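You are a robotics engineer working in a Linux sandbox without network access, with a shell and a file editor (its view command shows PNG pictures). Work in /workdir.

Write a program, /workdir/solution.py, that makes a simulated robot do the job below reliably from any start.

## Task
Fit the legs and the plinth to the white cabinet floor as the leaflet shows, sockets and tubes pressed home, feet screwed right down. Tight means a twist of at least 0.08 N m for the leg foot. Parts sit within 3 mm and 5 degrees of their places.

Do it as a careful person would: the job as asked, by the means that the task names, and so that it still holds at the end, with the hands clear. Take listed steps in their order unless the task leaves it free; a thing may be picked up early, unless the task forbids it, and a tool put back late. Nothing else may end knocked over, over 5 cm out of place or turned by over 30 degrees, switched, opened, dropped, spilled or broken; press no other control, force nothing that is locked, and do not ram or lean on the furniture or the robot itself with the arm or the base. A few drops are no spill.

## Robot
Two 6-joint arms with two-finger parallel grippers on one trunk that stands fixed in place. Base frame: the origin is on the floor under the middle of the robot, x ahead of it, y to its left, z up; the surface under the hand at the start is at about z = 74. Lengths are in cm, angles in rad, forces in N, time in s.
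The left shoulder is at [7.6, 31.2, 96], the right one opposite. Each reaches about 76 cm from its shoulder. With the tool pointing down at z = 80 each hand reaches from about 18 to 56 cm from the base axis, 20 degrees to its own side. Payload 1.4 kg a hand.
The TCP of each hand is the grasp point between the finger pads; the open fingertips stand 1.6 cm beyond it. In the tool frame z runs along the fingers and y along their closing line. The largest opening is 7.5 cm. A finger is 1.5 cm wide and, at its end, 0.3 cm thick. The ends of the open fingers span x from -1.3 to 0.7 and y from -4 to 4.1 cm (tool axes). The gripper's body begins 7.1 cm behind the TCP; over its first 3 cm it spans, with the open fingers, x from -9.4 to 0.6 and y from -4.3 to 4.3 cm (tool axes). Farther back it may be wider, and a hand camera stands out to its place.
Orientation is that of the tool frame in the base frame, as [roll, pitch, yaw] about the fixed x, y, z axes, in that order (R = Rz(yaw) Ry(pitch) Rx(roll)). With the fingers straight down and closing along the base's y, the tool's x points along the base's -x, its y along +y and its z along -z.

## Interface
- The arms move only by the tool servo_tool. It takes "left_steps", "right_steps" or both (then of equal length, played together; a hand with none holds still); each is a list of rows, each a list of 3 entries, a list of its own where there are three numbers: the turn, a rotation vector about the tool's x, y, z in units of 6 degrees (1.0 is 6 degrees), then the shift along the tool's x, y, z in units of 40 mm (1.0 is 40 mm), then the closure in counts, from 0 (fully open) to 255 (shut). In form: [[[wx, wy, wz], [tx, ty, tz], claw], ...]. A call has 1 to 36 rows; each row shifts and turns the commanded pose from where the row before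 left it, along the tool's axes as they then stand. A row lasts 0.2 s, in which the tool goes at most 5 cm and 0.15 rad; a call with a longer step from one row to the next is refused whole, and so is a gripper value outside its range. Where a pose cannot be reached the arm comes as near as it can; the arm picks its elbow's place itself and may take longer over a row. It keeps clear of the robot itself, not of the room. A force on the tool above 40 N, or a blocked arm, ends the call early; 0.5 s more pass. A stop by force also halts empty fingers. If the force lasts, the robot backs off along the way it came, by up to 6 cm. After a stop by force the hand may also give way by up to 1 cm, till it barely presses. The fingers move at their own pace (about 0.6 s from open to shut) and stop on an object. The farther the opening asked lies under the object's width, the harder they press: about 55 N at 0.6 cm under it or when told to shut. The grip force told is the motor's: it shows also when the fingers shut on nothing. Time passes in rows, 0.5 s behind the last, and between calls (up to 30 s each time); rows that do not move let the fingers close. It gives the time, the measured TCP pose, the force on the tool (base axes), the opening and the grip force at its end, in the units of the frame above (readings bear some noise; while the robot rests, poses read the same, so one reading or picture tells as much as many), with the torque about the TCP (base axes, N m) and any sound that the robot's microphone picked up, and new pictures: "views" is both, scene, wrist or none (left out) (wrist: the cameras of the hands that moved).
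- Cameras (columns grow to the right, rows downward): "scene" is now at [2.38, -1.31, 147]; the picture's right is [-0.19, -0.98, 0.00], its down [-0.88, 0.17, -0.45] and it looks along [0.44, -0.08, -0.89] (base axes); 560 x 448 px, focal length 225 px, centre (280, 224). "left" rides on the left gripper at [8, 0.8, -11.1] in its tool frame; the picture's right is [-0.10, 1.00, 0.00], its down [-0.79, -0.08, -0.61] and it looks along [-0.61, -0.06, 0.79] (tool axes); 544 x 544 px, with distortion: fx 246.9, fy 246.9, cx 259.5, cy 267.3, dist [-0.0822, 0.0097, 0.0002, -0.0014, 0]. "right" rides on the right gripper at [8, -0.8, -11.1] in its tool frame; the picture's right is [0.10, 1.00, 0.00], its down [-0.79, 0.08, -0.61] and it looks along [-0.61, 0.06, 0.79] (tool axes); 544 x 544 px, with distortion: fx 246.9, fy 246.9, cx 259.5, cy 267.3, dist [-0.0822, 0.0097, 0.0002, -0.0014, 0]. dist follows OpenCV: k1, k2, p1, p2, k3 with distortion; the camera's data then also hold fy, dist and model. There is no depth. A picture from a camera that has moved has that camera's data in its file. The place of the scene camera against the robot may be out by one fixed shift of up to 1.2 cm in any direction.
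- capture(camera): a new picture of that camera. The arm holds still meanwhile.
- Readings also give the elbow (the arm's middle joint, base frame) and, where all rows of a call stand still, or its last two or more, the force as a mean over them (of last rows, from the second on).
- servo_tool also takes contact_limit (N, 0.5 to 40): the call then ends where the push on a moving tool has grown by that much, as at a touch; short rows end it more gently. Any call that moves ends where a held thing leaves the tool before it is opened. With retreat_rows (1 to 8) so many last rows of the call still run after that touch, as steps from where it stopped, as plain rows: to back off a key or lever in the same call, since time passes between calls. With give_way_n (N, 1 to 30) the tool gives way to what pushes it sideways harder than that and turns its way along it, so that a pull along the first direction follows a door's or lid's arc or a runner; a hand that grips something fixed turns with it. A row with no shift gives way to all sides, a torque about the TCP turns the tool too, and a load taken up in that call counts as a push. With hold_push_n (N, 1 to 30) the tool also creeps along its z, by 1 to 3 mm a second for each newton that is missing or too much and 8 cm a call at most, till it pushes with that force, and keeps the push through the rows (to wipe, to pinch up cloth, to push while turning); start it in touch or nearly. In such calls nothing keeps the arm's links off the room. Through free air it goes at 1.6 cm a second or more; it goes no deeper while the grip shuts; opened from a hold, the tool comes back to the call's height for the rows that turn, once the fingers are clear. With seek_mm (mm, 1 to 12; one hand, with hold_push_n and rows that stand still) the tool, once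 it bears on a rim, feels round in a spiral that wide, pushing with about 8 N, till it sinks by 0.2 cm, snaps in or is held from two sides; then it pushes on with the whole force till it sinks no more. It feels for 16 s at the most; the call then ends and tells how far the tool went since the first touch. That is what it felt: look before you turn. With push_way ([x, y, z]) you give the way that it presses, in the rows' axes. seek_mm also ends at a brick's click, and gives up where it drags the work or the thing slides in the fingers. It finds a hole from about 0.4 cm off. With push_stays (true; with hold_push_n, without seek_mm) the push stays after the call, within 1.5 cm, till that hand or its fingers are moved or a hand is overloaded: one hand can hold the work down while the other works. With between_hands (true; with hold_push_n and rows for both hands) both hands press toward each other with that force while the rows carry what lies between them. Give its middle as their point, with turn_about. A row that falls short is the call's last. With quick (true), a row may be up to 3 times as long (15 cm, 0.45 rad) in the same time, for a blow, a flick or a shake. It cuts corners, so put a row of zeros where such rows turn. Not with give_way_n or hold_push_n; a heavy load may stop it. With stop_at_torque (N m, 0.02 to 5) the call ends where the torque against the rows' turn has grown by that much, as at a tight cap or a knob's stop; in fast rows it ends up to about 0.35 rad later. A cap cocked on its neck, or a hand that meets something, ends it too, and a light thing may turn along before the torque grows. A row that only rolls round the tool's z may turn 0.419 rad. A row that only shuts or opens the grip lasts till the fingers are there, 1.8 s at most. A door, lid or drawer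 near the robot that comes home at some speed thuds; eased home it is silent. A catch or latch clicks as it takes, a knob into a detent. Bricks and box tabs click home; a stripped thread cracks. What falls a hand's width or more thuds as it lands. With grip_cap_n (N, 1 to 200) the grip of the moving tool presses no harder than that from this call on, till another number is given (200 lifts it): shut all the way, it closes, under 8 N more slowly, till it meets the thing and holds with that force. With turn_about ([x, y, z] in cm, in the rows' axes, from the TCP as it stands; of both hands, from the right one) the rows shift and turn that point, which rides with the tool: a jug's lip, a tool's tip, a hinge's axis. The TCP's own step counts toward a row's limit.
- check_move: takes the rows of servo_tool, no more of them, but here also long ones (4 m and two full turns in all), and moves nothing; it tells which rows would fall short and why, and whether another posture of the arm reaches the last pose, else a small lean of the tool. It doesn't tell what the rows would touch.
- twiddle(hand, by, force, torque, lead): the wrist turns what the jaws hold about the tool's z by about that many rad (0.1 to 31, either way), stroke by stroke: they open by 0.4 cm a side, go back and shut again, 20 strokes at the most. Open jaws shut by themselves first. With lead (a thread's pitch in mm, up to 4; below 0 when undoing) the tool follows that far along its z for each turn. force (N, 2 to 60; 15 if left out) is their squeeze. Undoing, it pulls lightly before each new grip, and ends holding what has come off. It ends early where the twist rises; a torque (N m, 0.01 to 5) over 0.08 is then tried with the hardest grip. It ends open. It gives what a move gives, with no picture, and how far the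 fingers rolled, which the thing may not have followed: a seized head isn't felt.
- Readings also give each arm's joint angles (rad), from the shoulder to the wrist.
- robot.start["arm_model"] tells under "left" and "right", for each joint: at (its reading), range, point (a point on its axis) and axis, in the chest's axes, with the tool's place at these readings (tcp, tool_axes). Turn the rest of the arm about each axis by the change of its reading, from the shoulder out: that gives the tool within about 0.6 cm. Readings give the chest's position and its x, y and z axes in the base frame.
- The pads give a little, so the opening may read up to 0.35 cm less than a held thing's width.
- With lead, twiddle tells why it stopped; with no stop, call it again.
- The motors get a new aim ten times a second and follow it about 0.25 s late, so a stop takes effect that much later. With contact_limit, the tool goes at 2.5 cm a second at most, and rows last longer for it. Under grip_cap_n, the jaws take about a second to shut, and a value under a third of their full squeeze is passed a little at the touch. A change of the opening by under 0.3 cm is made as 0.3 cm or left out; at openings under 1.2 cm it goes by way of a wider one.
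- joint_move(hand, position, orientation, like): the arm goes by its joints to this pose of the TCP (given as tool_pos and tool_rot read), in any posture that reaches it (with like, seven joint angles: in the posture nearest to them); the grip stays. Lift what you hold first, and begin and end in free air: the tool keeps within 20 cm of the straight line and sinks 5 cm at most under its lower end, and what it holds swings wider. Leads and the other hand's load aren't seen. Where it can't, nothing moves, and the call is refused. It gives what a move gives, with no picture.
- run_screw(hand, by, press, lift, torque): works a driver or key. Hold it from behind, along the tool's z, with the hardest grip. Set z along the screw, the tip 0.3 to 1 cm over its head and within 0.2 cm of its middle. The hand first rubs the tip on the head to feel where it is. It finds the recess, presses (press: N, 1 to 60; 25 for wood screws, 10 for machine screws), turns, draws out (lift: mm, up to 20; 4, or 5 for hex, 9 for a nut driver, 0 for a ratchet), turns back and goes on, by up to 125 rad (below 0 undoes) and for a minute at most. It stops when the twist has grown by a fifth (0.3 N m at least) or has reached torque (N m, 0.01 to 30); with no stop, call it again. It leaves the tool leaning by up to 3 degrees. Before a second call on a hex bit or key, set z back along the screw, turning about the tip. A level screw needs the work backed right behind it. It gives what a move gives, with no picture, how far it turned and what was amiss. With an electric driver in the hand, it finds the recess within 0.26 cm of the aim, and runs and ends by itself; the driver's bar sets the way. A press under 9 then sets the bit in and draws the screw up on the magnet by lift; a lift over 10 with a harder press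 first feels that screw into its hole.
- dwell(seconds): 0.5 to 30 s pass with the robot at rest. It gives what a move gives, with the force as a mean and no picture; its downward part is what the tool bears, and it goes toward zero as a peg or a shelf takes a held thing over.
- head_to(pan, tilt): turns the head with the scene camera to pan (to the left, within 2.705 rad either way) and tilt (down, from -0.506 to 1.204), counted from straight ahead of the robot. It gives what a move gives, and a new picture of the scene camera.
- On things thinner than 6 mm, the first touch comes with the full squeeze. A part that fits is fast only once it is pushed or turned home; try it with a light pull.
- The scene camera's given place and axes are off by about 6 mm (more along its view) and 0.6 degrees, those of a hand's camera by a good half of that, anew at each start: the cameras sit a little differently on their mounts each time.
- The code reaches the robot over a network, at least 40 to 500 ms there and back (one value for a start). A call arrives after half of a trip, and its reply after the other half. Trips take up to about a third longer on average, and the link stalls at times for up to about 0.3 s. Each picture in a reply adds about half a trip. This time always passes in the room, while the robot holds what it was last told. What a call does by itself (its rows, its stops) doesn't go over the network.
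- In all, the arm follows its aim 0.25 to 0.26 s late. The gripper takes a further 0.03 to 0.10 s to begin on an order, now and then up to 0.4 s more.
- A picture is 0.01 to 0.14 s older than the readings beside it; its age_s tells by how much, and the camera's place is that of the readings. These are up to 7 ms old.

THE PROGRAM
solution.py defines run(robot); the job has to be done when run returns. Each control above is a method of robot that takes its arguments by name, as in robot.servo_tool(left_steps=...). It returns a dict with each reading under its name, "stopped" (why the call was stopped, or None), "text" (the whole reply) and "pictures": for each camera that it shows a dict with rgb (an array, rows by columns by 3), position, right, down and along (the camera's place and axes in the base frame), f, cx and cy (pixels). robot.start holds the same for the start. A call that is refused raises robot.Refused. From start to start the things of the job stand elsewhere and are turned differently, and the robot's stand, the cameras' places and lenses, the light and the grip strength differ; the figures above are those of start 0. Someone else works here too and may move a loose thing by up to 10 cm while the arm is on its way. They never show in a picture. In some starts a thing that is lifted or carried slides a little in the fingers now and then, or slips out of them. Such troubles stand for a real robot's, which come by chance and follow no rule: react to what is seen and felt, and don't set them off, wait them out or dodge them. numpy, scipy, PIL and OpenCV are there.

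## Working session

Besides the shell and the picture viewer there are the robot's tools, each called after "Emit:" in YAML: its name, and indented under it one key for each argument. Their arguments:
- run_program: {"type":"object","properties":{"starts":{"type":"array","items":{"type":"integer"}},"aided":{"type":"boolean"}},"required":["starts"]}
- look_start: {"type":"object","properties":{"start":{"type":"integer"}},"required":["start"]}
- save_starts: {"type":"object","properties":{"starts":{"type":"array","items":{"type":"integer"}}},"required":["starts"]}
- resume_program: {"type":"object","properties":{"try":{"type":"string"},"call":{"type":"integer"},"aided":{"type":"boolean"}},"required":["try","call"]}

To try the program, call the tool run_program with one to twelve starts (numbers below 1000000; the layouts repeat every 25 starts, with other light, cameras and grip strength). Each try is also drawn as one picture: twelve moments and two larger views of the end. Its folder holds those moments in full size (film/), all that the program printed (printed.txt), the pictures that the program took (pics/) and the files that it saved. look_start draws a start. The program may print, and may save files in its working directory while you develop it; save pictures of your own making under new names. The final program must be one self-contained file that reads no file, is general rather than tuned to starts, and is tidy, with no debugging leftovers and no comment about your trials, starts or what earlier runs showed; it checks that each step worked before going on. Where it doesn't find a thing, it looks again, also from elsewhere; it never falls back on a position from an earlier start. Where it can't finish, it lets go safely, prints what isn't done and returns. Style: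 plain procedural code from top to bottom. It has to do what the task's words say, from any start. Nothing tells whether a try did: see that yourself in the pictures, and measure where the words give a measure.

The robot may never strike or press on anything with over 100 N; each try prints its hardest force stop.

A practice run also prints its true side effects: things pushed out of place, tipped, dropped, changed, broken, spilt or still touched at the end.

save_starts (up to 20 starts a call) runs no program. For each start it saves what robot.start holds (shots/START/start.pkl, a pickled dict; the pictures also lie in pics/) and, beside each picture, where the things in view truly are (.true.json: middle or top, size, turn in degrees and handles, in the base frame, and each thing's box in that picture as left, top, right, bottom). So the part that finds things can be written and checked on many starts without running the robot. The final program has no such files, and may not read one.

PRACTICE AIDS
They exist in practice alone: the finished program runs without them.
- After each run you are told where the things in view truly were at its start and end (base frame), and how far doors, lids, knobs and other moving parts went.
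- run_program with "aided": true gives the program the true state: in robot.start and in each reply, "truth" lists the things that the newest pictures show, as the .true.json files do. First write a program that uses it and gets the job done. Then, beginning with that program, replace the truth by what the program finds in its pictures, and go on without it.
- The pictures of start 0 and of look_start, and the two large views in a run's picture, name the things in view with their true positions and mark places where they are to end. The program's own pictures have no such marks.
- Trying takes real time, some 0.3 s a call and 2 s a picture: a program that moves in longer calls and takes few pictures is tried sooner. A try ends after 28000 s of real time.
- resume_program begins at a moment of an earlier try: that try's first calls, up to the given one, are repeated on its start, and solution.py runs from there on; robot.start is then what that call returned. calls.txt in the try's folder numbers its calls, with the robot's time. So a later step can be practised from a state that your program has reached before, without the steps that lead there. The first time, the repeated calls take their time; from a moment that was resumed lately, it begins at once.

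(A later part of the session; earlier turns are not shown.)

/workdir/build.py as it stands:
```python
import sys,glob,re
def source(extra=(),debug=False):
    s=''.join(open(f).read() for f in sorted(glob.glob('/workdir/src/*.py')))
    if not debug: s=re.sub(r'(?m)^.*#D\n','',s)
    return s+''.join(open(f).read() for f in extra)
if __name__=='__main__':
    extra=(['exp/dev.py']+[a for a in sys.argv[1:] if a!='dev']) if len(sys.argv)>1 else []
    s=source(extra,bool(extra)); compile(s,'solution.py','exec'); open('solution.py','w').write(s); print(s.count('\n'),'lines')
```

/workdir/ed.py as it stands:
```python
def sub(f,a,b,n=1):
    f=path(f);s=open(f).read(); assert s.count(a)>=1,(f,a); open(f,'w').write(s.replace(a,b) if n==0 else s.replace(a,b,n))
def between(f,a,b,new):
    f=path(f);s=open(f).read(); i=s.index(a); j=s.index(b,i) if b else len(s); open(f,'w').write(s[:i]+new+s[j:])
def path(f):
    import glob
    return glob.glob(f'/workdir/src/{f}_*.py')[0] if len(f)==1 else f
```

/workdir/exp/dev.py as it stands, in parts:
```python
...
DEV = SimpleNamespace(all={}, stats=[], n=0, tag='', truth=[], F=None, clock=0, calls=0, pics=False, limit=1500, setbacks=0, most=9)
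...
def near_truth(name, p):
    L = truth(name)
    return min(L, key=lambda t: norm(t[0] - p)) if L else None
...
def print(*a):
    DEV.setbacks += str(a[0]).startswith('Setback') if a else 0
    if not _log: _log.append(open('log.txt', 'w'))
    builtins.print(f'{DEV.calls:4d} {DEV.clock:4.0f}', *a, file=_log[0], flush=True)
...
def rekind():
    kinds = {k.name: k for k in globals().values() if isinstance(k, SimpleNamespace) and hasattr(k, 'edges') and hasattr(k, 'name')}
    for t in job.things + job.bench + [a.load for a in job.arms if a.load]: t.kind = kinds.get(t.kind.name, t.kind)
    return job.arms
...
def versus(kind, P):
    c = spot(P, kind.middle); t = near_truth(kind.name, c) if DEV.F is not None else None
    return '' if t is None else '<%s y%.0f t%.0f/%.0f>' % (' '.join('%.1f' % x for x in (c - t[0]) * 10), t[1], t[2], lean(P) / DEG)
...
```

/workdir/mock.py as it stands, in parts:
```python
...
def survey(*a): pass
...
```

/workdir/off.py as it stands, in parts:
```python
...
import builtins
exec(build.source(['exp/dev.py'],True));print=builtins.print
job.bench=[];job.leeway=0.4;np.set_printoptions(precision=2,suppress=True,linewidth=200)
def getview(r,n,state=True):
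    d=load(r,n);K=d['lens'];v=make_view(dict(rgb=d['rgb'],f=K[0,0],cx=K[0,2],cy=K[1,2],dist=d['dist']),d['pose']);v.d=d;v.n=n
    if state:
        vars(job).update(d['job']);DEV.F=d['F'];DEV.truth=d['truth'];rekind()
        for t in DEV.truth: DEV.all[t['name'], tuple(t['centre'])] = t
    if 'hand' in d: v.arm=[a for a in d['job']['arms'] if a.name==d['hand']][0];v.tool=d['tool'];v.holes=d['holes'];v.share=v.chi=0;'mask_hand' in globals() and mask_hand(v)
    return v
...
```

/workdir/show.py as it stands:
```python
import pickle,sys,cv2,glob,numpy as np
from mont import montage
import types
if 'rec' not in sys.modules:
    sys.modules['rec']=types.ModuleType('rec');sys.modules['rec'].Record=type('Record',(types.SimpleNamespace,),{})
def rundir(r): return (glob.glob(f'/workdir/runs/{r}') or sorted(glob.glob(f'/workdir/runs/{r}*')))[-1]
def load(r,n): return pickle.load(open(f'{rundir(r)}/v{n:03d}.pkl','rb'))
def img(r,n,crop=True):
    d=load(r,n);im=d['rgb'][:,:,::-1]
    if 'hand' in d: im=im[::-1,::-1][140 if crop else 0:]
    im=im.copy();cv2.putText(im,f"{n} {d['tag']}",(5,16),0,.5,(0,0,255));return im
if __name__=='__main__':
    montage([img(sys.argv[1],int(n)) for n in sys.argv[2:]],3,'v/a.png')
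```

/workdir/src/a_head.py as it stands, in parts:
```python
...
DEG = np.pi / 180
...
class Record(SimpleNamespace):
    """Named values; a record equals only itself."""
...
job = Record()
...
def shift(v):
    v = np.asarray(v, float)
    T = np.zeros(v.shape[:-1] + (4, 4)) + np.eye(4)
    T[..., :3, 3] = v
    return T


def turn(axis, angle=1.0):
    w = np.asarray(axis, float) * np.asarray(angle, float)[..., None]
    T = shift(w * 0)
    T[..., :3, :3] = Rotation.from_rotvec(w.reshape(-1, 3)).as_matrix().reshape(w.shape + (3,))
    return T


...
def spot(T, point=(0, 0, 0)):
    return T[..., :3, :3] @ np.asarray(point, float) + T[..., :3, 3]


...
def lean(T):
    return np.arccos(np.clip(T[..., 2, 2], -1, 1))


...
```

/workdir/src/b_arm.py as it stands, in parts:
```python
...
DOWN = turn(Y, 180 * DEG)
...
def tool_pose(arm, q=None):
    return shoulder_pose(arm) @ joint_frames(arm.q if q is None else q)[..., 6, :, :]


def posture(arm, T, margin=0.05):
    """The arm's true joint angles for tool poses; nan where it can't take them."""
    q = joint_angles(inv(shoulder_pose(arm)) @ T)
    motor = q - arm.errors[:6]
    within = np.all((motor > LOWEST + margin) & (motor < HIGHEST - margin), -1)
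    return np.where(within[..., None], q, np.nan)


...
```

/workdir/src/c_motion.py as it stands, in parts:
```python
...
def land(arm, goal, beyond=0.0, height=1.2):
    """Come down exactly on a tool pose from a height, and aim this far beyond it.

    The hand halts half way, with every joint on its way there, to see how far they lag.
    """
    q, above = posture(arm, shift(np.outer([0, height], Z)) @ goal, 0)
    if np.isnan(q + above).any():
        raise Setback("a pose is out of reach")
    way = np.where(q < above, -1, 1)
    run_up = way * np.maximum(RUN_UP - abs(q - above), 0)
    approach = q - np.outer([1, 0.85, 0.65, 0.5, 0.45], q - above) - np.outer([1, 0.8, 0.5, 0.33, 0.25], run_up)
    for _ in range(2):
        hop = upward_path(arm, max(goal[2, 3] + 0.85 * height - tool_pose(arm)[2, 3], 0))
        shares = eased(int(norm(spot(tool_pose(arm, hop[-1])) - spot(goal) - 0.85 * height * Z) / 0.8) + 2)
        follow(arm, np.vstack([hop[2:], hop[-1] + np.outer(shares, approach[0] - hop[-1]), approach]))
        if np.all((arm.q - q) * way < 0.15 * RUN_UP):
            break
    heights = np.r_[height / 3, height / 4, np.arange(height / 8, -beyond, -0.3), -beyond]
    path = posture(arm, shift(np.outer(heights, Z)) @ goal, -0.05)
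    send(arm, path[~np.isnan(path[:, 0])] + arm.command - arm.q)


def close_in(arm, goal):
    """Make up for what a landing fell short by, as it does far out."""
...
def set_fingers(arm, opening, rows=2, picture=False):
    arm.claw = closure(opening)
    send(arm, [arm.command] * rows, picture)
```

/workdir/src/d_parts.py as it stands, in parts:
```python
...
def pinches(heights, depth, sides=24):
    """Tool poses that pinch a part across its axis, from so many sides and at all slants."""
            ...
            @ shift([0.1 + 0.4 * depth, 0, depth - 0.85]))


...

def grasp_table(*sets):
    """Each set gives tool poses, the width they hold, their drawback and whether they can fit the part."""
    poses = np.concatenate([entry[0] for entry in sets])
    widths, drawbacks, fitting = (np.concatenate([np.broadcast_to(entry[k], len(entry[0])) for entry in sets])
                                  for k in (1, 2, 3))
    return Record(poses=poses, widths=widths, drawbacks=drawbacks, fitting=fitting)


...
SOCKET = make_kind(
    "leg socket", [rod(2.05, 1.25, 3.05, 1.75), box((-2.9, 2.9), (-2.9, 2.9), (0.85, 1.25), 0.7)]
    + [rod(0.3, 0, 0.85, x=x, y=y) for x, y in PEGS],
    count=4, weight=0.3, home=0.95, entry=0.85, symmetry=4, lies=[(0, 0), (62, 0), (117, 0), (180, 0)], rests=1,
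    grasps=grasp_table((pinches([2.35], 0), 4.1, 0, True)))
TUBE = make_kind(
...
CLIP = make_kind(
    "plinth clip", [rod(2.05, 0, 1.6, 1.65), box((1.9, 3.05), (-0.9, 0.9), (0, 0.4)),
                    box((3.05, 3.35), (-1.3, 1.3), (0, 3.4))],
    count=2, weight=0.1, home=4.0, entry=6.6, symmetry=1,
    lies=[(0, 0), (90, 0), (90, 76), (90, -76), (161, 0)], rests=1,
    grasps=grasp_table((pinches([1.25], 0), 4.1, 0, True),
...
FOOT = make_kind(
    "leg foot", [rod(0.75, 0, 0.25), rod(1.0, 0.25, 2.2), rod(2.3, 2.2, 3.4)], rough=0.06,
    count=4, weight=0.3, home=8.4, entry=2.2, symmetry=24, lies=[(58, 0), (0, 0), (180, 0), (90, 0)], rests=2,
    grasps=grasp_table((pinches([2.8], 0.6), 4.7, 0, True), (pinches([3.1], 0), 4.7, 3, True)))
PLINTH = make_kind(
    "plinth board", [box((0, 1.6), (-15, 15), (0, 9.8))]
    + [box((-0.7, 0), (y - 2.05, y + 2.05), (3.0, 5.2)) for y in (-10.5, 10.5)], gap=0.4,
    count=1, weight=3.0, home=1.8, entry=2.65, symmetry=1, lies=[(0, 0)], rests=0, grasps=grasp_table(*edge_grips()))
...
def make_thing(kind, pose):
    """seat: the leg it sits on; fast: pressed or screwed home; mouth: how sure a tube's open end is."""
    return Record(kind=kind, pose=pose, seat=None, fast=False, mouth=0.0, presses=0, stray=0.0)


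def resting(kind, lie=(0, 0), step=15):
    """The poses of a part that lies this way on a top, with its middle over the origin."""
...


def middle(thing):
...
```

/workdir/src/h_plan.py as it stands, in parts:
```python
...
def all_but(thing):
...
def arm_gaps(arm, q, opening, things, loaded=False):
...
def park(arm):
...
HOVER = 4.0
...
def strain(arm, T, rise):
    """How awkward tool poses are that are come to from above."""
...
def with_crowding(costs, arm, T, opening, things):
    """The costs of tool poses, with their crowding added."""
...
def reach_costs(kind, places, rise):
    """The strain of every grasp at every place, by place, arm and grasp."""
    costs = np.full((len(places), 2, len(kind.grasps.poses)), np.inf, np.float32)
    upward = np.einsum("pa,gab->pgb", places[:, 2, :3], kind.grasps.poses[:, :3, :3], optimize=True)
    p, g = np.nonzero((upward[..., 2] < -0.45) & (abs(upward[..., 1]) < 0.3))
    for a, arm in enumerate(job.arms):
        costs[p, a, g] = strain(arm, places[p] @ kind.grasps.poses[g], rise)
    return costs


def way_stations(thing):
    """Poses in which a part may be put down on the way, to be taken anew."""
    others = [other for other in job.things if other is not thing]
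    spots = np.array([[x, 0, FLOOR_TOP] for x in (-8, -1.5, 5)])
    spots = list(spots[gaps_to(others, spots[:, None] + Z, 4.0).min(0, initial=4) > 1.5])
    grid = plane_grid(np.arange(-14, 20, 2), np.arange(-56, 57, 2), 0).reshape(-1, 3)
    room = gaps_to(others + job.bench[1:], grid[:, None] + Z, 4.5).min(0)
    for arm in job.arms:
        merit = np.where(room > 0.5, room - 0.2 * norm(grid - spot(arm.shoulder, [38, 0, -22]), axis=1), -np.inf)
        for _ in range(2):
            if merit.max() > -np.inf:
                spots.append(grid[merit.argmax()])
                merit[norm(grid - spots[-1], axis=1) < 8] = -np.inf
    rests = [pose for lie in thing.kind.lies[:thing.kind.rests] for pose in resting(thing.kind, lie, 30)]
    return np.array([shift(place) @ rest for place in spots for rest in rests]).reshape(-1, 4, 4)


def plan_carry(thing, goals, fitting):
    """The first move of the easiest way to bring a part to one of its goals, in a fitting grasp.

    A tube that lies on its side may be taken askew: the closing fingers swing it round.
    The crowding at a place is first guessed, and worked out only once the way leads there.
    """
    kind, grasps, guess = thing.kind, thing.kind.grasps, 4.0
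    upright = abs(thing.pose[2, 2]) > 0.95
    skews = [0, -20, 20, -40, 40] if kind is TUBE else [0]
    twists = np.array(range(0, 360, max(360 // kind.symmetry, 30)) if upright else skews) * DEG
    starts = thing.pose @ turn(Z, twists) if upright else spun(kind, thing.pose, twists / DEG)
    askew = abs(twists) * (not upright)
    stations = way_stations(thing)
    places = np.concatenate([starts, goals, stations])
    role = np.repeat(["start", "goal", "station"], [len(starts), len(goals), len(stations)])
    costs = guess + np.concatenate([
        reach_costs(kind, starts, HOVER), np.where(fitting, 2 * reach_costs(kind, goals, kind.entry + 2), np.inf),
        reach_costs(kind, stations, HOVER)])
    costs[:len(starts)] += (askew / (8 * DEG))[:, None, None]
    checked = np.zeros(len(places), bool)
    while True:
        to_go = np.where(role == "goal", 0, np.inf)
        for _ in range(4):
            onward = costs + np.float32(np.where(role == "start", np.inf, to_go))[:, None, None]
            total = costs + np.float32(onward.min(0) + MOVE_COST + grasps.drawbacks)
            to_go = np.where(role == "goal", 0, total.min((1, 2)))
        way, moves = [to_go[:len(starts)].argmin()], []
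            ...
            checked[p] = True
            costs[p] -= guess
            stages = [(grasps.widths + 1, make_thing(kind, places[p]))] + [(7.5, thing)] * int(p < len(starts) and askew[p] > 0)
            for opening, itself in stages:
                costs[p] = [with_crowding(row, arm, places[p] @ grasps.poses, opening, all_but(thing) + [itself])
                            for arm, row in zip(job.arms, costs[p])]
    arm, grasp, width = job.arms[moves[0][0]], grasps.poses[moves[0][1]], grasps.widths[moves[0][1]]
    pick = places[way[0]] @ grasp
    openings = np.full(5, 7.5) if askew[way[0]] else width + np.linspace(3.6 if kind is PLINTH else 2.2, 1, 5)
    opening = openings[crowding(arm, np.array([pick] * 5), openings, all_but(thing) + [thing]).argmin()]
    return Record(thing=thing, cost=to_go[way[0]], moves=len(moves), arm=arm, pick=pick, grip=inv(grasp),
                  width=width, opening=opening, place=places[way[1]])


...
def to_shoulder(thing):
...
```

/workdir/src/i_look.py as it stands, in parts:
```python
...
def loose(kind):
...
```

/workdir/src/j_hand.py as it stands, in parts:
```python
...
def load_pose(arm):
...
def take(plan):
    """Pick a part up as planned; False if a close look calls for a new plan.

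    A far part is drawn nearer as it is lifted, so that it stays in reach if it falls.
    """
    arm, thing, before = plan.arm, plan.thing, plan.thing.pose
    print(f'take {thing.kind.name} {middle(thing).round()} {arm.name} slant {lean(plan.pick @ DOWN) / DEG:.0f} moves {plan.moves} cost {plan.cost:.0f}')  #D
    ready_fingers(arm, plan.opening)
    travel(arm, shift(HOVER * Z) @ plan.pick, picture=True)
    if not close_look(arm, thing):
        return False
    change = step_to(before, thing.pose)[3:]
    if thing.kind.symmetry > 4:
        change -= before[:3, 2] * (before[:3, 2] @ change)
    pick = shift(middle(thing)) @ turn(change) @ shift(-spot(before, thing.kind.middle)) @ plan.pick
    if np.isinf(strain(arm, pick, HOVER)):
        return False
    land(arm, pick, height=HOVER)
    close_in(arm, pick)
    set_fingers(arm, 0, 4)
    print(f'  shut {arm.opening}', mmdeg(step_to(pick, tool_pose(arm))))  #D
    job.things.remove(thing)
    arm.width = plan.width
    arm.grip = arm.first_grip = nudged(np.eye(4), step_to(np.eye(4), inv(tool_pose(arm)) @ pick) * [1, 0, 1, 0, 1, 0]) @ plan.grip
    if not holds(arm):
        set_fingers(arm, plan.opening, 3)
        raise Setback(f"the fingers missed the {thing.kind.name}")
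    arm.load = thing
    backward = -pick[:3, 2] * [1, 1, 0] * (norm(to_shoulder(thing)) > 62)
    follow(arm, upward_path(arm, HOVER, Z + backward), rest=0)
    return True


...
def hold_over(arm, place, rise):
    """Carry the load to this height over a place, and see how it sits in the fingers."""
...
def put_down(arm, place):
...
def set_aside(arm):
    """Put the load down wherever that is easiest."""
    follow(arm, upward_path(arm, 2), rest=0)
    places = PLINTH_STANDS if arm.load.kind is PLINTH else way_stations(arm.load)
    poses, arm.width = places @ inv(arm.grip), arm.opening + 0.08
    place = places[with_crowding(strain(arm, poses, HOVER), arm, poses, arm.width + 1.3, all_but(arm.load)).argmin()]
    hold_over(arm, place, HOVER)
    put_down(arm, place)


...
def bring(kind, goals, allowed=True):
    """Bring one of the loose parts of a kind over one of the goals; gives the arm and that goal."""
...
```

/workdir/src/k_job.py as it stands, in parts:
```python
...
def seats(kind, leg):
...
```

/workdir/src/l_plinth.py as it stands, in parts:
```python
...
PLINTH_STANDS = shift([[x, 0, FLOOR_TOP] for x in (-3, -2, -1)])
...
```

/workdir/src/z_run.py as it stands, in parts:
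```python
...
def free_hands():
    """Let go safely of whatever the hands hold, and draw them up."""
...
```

```bash
cd /workdir; cat > /tmp/p.py <<'EOF'
from ed import *
sub('c','''    for _ in range(2):
        short = norm(spot(goal) - spot(tool_pose(arm)))
        if short > 1.6:''','''    for most in (1.6, 1.1):
        short = norm(spot(goal) - spot(tool_pose(arm)))
        if short > most:''')
sub('d','''def grasp_table(*sets):''','''def face_grips():
    """Tool poses that take a lying foot's plate by its two faces, for where no finger fits beside it."""
    around, roll = (a.ravel() * DEG for a in np.meshgrid(np.arange(135, 226, 7.5), [90, 270]))
    return turn(Z, around) @ shift([2.8, 0, 2.8]) @ turn(Y, -90 * DEG) @ turn(Z, roll) @ shift(0.1 * X)


def grasp_table(*sets):''')
sub('d','grasps=grasp_table((pinches([2.35], 0), 4.1, 0, True)))','grasps=grasp_table((pinches([2.35], 0), 4.1, 0, True), (pinches([1.05], 0, sides=4), 5.8, 25, False)))')
sub('d','grasps=grasp_table((pinches([2.8], 0.6), 4.7, 0, True), (pinches([3.1], 0), 4.7, 3, True)))',
'''grasps=grasp_table((pinches([2.8], 0.6), 4.7, 0, True), (pinches([3.1], 0), 4.7, 3, True),
                       (face_grips(), 1.2, 2, False), (pinches([0.9], 0, sides=2), 2.0, 20, False)))''')
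sub('d','''    """seat: the leg it sits on; fast: pressed or screwed home; mouth: how sure a tube's open end is."""
    return Record(kind=kind, pose=pose, seat=None, fast=False, mouth=0.0, presses=0, stray=0.0)''',
'''    """seat: the leg it sits on; fast: pressed or screwed home; mouth: how sure a tube's open end is;
    balked: the width of a grasp that has failed on it."""
    return Record(kind=kind, pose=pose, seat=None, fast=False, mouth=0.0, balked=0.0, presses=0, stray=0.0)''')
sub('h','''    p, g = np.nonzero((upward[..., 2] < -0.45) & (abs(upward[..., 1]) < 0.3))''',
'''    level = (abs(upward[..., 1]) < 0.3) | (abs(kind.grasps.poses[:, 2, 1]) > 0.9)
    p, g = np.nonzero((upward[..., 2] < -0.45) & level)''')
sub('h','''def way_stations(thing):
    """Poses in which a part may be put down on the way, to be taken anew."""''','''def way_stations(thing, any_lie=False):
    """Poses in which a part may be put down on the way, to be taken anew."""''')
sub('h','''    rests = [pose for lie in thing.kind.lies[:thing.kind.rests] for pose in resting(thing.kind, lie, 30)]''',
'''    rests = [pose for lie in thing.kind.lies[:None if any_lie else thing.kind.rests] for pose in resting(thing.kind, lie, 30)]''')
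sub('h','''    A tube that lies on its side may be taken askew: the closing fingers swing it round.
''','''    A tube that lies on its side may be taken askew: the closing fingers swing it round.
    A part that lies upside down is turned over by way of its other lies.
''')
sub('h','''    stations = way_stations(thing)
''','''    stations = way_stations(thing, any_lie=lean(thing.pose) > 105 * DEG)
''')
sub('h','''    costs[:len(starts)] += (askew / (8 * DEG))[:, None, None]''','''    costs[:len(starts)] += (askew / (8 * DEG))[:, None, None] + 25 * (grasps.widths == thing.balked)''')
sub('h','''np.linspace(3.6 if kind is PLINTH else 2.2, 1, 5)''','''np.linspace(3.6 if 1 < width < 2 else 2.2, 1, 5)''')
sub('j','''    land(arm, pick, height=HOVER)
    close_in(arm, pick)
    set_fingers(arm, 0, 4)
''','''    thing.balked = plan.width
    land(arm, pick, height=HOVER)
    close_in(arm, pick)
    set_fingers(arm, 0, 4)
''')
sub('j','''    arm.load = thing
    backward''','''    arm.load, thing.balked = thing, 0.0
    backward''')
sub('j','''    places = PLINTH_STANDS if arm.load.kind is PLINTH else way_stations(arm.load)
    poses, arm.width = places @ inv(arm.grip), arm.opening + 0.08
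    place = places[with_crowding(strain(arm, poses, HOVER), arm, poses, arm.width + 1.3, all_but(arm.load)).argmin()]
    hold_over(arm, place, HOVER)
    put_down(arm, place)
''','''    for any_lie in (False, True):
        places = PLINTH_STANDS if arm.load.kind is PLINTH else way_stations(arm.load, any_lie)
        poses, arm.width = places @ inv(arm.grip), arm.opening + 0.08
        costs = with_crowding(strain(arm, poses, HOVER), arm, poses, arm.width + 1.3, all_but(arm.load))
        if np.isfinite(costs.min()):
            break
    hold_over(arm, places[costs.argmin()], HOVER)
    put_down(arm, places[costs.argmin()])
''')
sub('j','''moves {plan.moves} cost {plan.cost:.0f}')  #D''','''moves {plan.moves} cost {plan.cost:.0f}' + (f' W{plan.width} lie {lean(thing.pose) / DEG:.0f}>{lean(plan.place) / DEG:.0f} at {spot(plan.place).round()} gap-open {plan.opening:.1f}' if plan.width in (1.2, 2.0, 5.8) or lean(thing.pose) > 1.8 else ''))  #D''')
sub('exp/dev.py','''    for t in job.things + job.bench + [a.load for a in job.arms if a.load]: t.kind = kinds.get(t.kind.name, t.kind)''','''    for t in job.things + job.bench + [a.load for a in job.arms if a.load]: t.kind = kinds.get(t.kind.name, t.kind); t.balked = getattr(t, 'balked', 0.0)''')
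EOF
python3 /tmp/p.py 2>&1 || PYTHONPATH=/workdir python3 /tmp/p.py; cat > why2.py <<'EOF'
exec(open('off.py').read())
def chain(t,leg):
    k=t.kind;out=[];t0=time.time()
    for _ in range(5):
        p=plan_carry(t,seats(k,leg),k.grasps.fitting)
        if np.isinf(p.cost): out.append('NONE');break
        th=all_but(t);g=np.minimum(*(arm_gaps(p.arm,posture(p.arm,shift(l*Z)@p.pick[None],-.1),p.opening,th) for l in (0,HOVER)))[:,0]
        out.append('%s w%.1f s%.0f/%.0f %.0f>%.0f c%.0f gap %.1f %s at %s'%(p.arm.name[0],p.width,lean(p.pick@DOWN)/DEG,lean(p.place@inv(p.grip)@DOWN)/DEG,lean(t.pose)/DEG,lean(p.place)/DEG,p.cost,g.min(),th[g.argmin()].kind.name.split()[-1],spot(p.place)[:2].round()))
        if p.moves==1: break
        t.pose=p.place;t.balked=0
    return ' | '.join(out)+' %.1fs'%(time.time()-t0)
if __name__=='__main__':
  for r,n,balk in [('050_start137',113,0),('050_start133',114,0),('050_start133',120,0),('050_start133',132,0),('050_start133',132,4.7)]:
    getview(r,n)
    for a in job.arms: a.shunned=[]
    for t in loose(FOOT): t.balked=balk;print(r,n,middle(t).round(1),chain(t,3))
EOF
python3 why2.py
```

```text
050_start137 113 [ -0.4 -17.8   1.7] r w2.0 s30/60 180>90 c50 gap 0.5 block at [-3.  0.] | r w4.7 s5/37 90>58 c16 gap 0.9 floor at [-9. -1.] | l w4.7 s33/25 58>0 c9 gap 0.7 floor at [-8. 10.] 2.9s
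050_start133 114 [-11.6 -37.6   1.7] r w1.2 s43/43 58>58 c37 gap 0.8 board at [-9.  1.] | r w4.7 s18/40 58>0 c10 gap 0.7 floor at [-8. 10.] 0.6s
050_start133 120 [-12.  -37.6   1.7] r w1.2 s38/38 58>58 c38 gap 1.0 board at [-9.  1.] | r w4.7 s18/40 58>0 c10 gap 0.7 floor at [-8. 10.] 0.5s
050_start133 132 [-11.8 -37.4   1.7] r w4.7 s21/40 58>0 c15 gap 0.1 block at [-8. 10.] 0.3s
050_start133 132 [-11.8 -37.4   1.7] r w1.2 s33/33 58>58 c37 gap 0.9 block at [-7. -1.] | l w4.7 s33/25 58>0 c8 gap 0.7 floor at [-8. 10.] 0.6s
```

```bash
cd /workdir; cat > exp/e27.py <<'EOF'

import traceback
_loose, _way_stations = loose, way_stations
def only(kind, choose):
    global loose
    loose = lambda k: [t for t in _loose(k) if k is not kind or choose(t)]
def state(kind, place):
    t = near_truth(kind.name, spot(place, kind.middle)); print('   truth', t, 'wanted', spot(place, kind.middle), round(lean(place) / DEG))
def back(kind, choose):
    global loose
    for attempt in range(3):
        try:
            only(kind, choose); chosen = loose(kind)[:1]; only(kind, lambda t: t in chosen)
            arm, goal = bring(kind, seats(kind, 2)); loose = _loose
            print('  BACK OK', versus(kind, load_pose(arm)))
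            return set_aside(arm)
        except Setback as why:
            loose = _loose; print('SB back', why); free_hands(); survey([], middle(chosen[0]) if chosen else (0, 0, 0), 14)
def flip(kind, lie):
    global loose, way_stations
    fitting = kind.grasps.fitting.copy(); kind.grasps.fitting[:] = True
    way_stations = lambda t, any_lie=False: _way_stations(t, True)
    try:
        thing = min(_loose(kind), key=lambda t: norm(middle(t))); only(kind, lambda t: t is thing)
        goals = np.array([p for p in _way_stations(thing, True) if abs(lean(p) / DEG - lie) < 3])
        print('=== FLIP', kind.name)
        arm, place = bring(kind, goals); put_down(arm, place); state(kind, place)
    except Setback as why:
        print('SB flip', why); place = None
    loose, way_stations, kind.grasps.fitting = _loose, _way_stations, fitting
    free_hands()
    if place is not None:
        survey([], spot(place), 10)
        print('=== seen', [(middle(t).round(1), round(lean(t.pose) / DEG)) for t in _loose(kind)])
        back(kind, lambda t: norm((middle(t) - spot(place))[:2]) < 5 or lean(t.pose) > 1.4)
def work():
    DEV.limit = 420
    feet = _loose(FOOT)
    foot = max(feet, key=lambda t: (lambda c: c if np.isfinite(c) else 500)(plan_carry(t, seats(FOOT, 2), FOOT.grasps.fitting).cost) * (norm(to_shoulder(t)) < 55) * (lean(t.pose) > 0.5))
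    print('=== FACE', middle(foot)); foot.balked = 4.7
    keep = FOOT.grasps.drawbacks.copy(); FOOT.grasps.drawbacks[FOOT.grasps.widths == 1.2] = -3
    back(FOOT, lambda t: t is foot); FOOT.grasps.drawbacks = keep
    order = [(FOOT, 180), (SOCKET, 180), (CLIP, 161)]
    for kind, lie in order:
        flip(kind, lie)
    for arm in job.arms: park(arm)
    print('END')
EOF
python3 build.py exp/e27.py
```

```text
2866 lines
```

Emit:
run_program:
  starts: [133,137,136,130]
  aided: true

```text
start 133: the program ran to its end; ended at 545 s after 180 calls; force stops 0; side effects: none; picture: runs/051_start133/film.png
truly, at the start (base frame, cm): plinth clip middle [63.1, -35.3, 75.7], turned 90.0 degrees; plinth clip middle [62.9, -26.3, 75.7], turned 127.0 degrees; plinth board middle [44.0, -45.6, 78.9], turned -180.0 degrees; leg socket middle [29.8, 17.3, 75.6], turned 36.0 degrees; leg tube middle [66.0, 16.1, 75.6], turned -74.0 degrees; leg foot middle [47.0, -39.8, 75.7], turned 53.0 degrees; leg socket middle [31.1, 31.5, 75.6], turned -39.0 degrees; leg tube middle [56.4, 22.4, 75.6], turned 90.0 degrees; leg foot middle [26.0, -24.4, 75.7], turned -161.0 degrees; leg socket middle [40.8, 15.6, 75.6], turned 10.0 degrees; leg tube middle [43.0, 24.6, 75.6], turned 27.0 degrees; leg foot middle [32.9, -41.7, 75.7], turned -25.0 degrees; leg socket middle [44.6, 40.6, 75.6], turned 50.0 degrees; leg tube middle [55.0, 31.7, 75.6], turned -173.0 degrees; leg foot middle [59.9, -52.2, 75.7], turned 155.0 degrees; cabinet floor middle [44.5, -4.0, 74.9], turned -90.0 degrees
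truly, at the end (base frame, cm): plinth clip middle [63.1, -35.3, 75.7], turned 90.0 degrees; plinth clip middle [38.3, 34.6, 74.8], turned 40.0 degrees; plinth board middle [44.0, -45.6, 78.9], turned -180.0 degrees; leg socket middle [29.8, 17.3, 75.6], turned 36.0 degrees; leg tube middle [66.0, 16.1, 75.6], turned -74.0 degrees; leg foot middle [47.0, -39.8, 75.7], turned 53.0 degrees; leg socket middle [31.1, 31.5, 75.6], turned -39.0 degrees; leg tube middle [56.4, 22.4, 75.6], turned 90.0 degrees; leg foot middle [26.0, -24.4, 75.7], turned -161.0 degrees; leg socket middle [34.0, 41.9, 75.6], turned 119.0 degrees; leg tube middle [43.0, 24.6, 75.6], turned 27.0 degrees; leg foot middle [36.5, -4.1, 77.5], turned 3.0 degrees; leg socket middle [44.6, 40.6, 75.6], turned 50.0 degrees; leg tube middle [55.0, 31.7, 75.6], turned -173.0 degrees; leg foot middle [59.9, -52.2, 75.7], turned 155.0 degrees

start 137: the program ran to its end; ended at 634 s after 219 calls; force stops 0; side effects: none; picture: runs/051_start137/film.png
truly, at the start (base frame, cm): plinth clip middle [24.0, -69.2, 75.7], turned -102.0 degrees; plinth clip middle [53.8, -50.0, 75.7], turned -2.0 degrees; plinth board middle [39.0, -60.6, 78.9], turned -180.0 degrees; leg socket middle [23.7, 10.1, 75.6], turned 55.0 degrees; leg tube middle [49.9, 6.0, 75.6], turned -160.0 degrees; leg foot middle [45.1, -39.1, 75.7], turned 79.0 degrees; leg socket middle [27.2, 27.0, 75.6], turned -30.0 degrees; leg tube middle [51.0, 14.0, 75.6], turned 13.0 degrees; leg socket middle [37.7, 4.6, 75.6], turned -177.0 degrees; leg tube middle [60.4, 22.8, 75.6], turned -167.0 degrees; leg foot middle [32.9, -38.5, 75.7], turned -140.0 degrees; leg socket middle [43.8, 24.1, 75.6], turned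 106.0 degrees; leg tube middle [46.0, 32.4, 75.6], turned 24.0 degrees; leg foot middle [22.4, -24.5, 75.7], turned 86.0 degrees; cabinet floor middle [39.5, -19.0, 74.9], turned -90.0 degrees
truly, at the end (base frame, cm): plinth clip middle [24.0, -69.2, 75.7], turned -102.0 degrees; plinth clip middle [38.0, -19.2, 76.6], turned 30.0 degrees; plinth board middle [39.0, -60.6, 78.9], turned -180.0 degrees; leg socket middle [23.7, 10.1, 75.6], turned 55.0 degrees; leg tube middle [49.9, 6.0, 75.6], turned -160.0 degrees; leg foot middle [45.1, -39.1, 75.7], turned 79.0 degrees; leg socket middle [27.2, 27.0, 75.6], turned -30.0 degrees; leg tube middle [51.0, 14.0, 75.6], turned 13.0 degrees; leg foot middle [50.9, -67.3, 75.7], turned 171.0 degrees; leg socket middle [33.5, 35.3, 75.6], turned -91.0 degrees; leg tube middle [60.4, 22.8, 75.6], turned -167.0 degrees; leg foot middle [22.2, -12.8, 75.7], turned 120.0 degrees; leg socket middle [43.8, 24.0, 75.6], turned 106.0 degrees; leg tube middle [46.9, 30.2, 75.6], turned -66.0 degrees; leg foot middle [22.4, -24.5, 75.7], turned 86.0 degrees

start 136: the program ran to its end; ended at 779 s after 259 calls; force stops 1, the hardest at 51 N; side effects: none; picture: runs/051_start136/film.png
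truly, at the start (base frame, cm): plinth clip middle [56.5, -36.4, 75.7], turned 70.0 degrees; plinth clip middle [32.0, -29.4, 75.7], turned 28.0 degrees; plinth board middle [49.0, -45.6, 78.9], turned -180.0 degrees; leg socket middle [39.9, 25.9, 75.6], turned -52.0 degrees; leg tube middle [77.6, 21.1, 75.6], turned -9.0 degrees; leg foot middle [45.4, -28.6, 76.5], turned -90.0 degrees; leg socket middle [43.3, 42.8, 75.6], turned -140.0 degrees; leg tube middle [62.9, 21.1, 75.6], turned 125.0 degrees; leg foot middle [32.0, -38.2, 75.7], turned 61.0 degrees; leg socket middle [44.9, 16.4, 75.6], turned 16.0 degrees; leg tube middle [63.1, 31.3, 75.6], turned 113.0 degrees; leg foot middle [29.3, -12.4, 75.7], turned 157.0 degrees; leg socket middle [52.8, 35.4, 75.6], turned 112.0 degrees; leg tube middle [67.0, 42.3, 75.6], turned 148.0 degrees; leg foot middle [32.0, -21.6, 75.7], turned -76.0 degrees; cabinet floor middle [49.5, -4.0, 74.9], turned -90.0 degrees
truly, at the end (base frame, cm): plinth clip middle [56.5, -36.4, 75.7], turned 70.0 degrees; plinth clip middle [38.3, -56.1, 74.8], turned 2.0 degrees; plinth board middle [49.0, -45.6, 78.9], turned -180.0 degrees; leg socket middle [39.9, 25.9, 75.6], turned -52.0 degrees; leg tube middle [77.6, 21.1, 75.6], turned -9.0 degrees; leg foot middle [45.4, -28.6, 76.5], turned -90.0 degrees; leg socket middle [43.3, 42.8, 75.6], turned -140.0 degrees; leg tube middle [62.9, 21.1, 75.6], turned 125.0 degrees; leg foot middle [32.0, -38.2, 75.7], turned 60.0 degrees; leg socket middle [35.4, 34.1, 75.6], turned 90.0 degrees; leg tube middle [63.1, 31.3, 75.6], turned 113.0 degrees; leg foot middle [47.0, -4.4, 77.5], turned -171.0 degrees; leg socket middle [52.8, 35.4, 75.6], turned 112.0 degrees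; leg tube middle [67.0, 42.3, 75.6], turned 148.0 degrees; leg foot middle [32.0, -21.6, 75.7], turned -76.0 degrees

start 130: the program ran to its end; ended at 498 s after 159 calls; force stops 0; side effects: unit foot2 on the floor; picture: runs/051_start130/film.png
truly, at the start (base frame, cm): plinth clip middle [46.8, -32.1, 75.7], turned -156.0 degrees; plinth clip middle [56.6, -40.9, 75.7], turned 79.0 degrees; plinth board middle [44.0, -50.6, 78.9], turned -180.0 degrees; leg socket middle [28.0, 15.8, 75.6], turned -1.0 degrees; leg tube middle [62.7, 14.4, 75.6], turned 20.0 degrees; leg foot middle [62.8, -13.0, 75.7], turned -116.0 degrees; leg socket middle [30.0, 29.9, 75.6], turned -78.0 degrees; leg tube middle [51.5, 19.0, 78.2], turned -106.0 degrees; leg foot middle [29.0, -58.8, 75.7], turned 140.0 degrees; leg socket middle [40.8, 18.1, 75.6], turned 1.0 degrees; leg tube middle [58.7, 22.6, 75.6], turned 133.0 degrees; leg foot middle [27.2, -41.2, 75.7], turned 125.0 degrees; leg socket middle [46.8, 28.9, 75.6], turned -52.0 degrees; leg tube middle [63.4, 31.0, 75.6], turned 150.0 degrees; leg foot middle [38.2, -61.6, 75.7], turned 57.0 degrees; cabinet floor middle [44.5, -9.0, 74.9], turned -90.0 degrees
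truly, at the end (base frame, cm): plinth clip middle [42.9, -9.8, 76.6], turned 66.0 degrees; plinth clip middle [56.6, -40.9, 75.7], turned 79.0 degrees; plinth board middle [44.0, -50.6, 78.9], turned -180.0 degrees; leg socket middle [28.0, 15.8, 75.6], turned -1.0 degrees; leg tube middle [62.7, 14.4, 75.6], turned 20.0 degrees; leg foot middle [62.8, -13.0, 75.7], turned -116.0 degrees; leg socket middle [30.0, 29.9, 75.6], turned -78.0 degrees; leg tube middle [51.5, 19.0, 78.2], turned -106.0 degrees; leg foot middle [29.0, -58.8, 75.7], turned 140.0 degrees; leg socket middle [40.6, 37.0, 75.6], turned 90.0 degrees; leg tube middle [58.7, 22.6, 75.6], turned 133.0 degrees; leg foot middle [-41.1, -32.1, 1.7], turned 71.0 degrees; leg socket middle [46.8, 28.9, 75.6], turned -52.0 degrees; leg tube middle [69.7, 34.6, 75.6], turned 81.0 degrees; leg foot middle [38.2, -61.6, 75.7], turned 57.0 degrees
```

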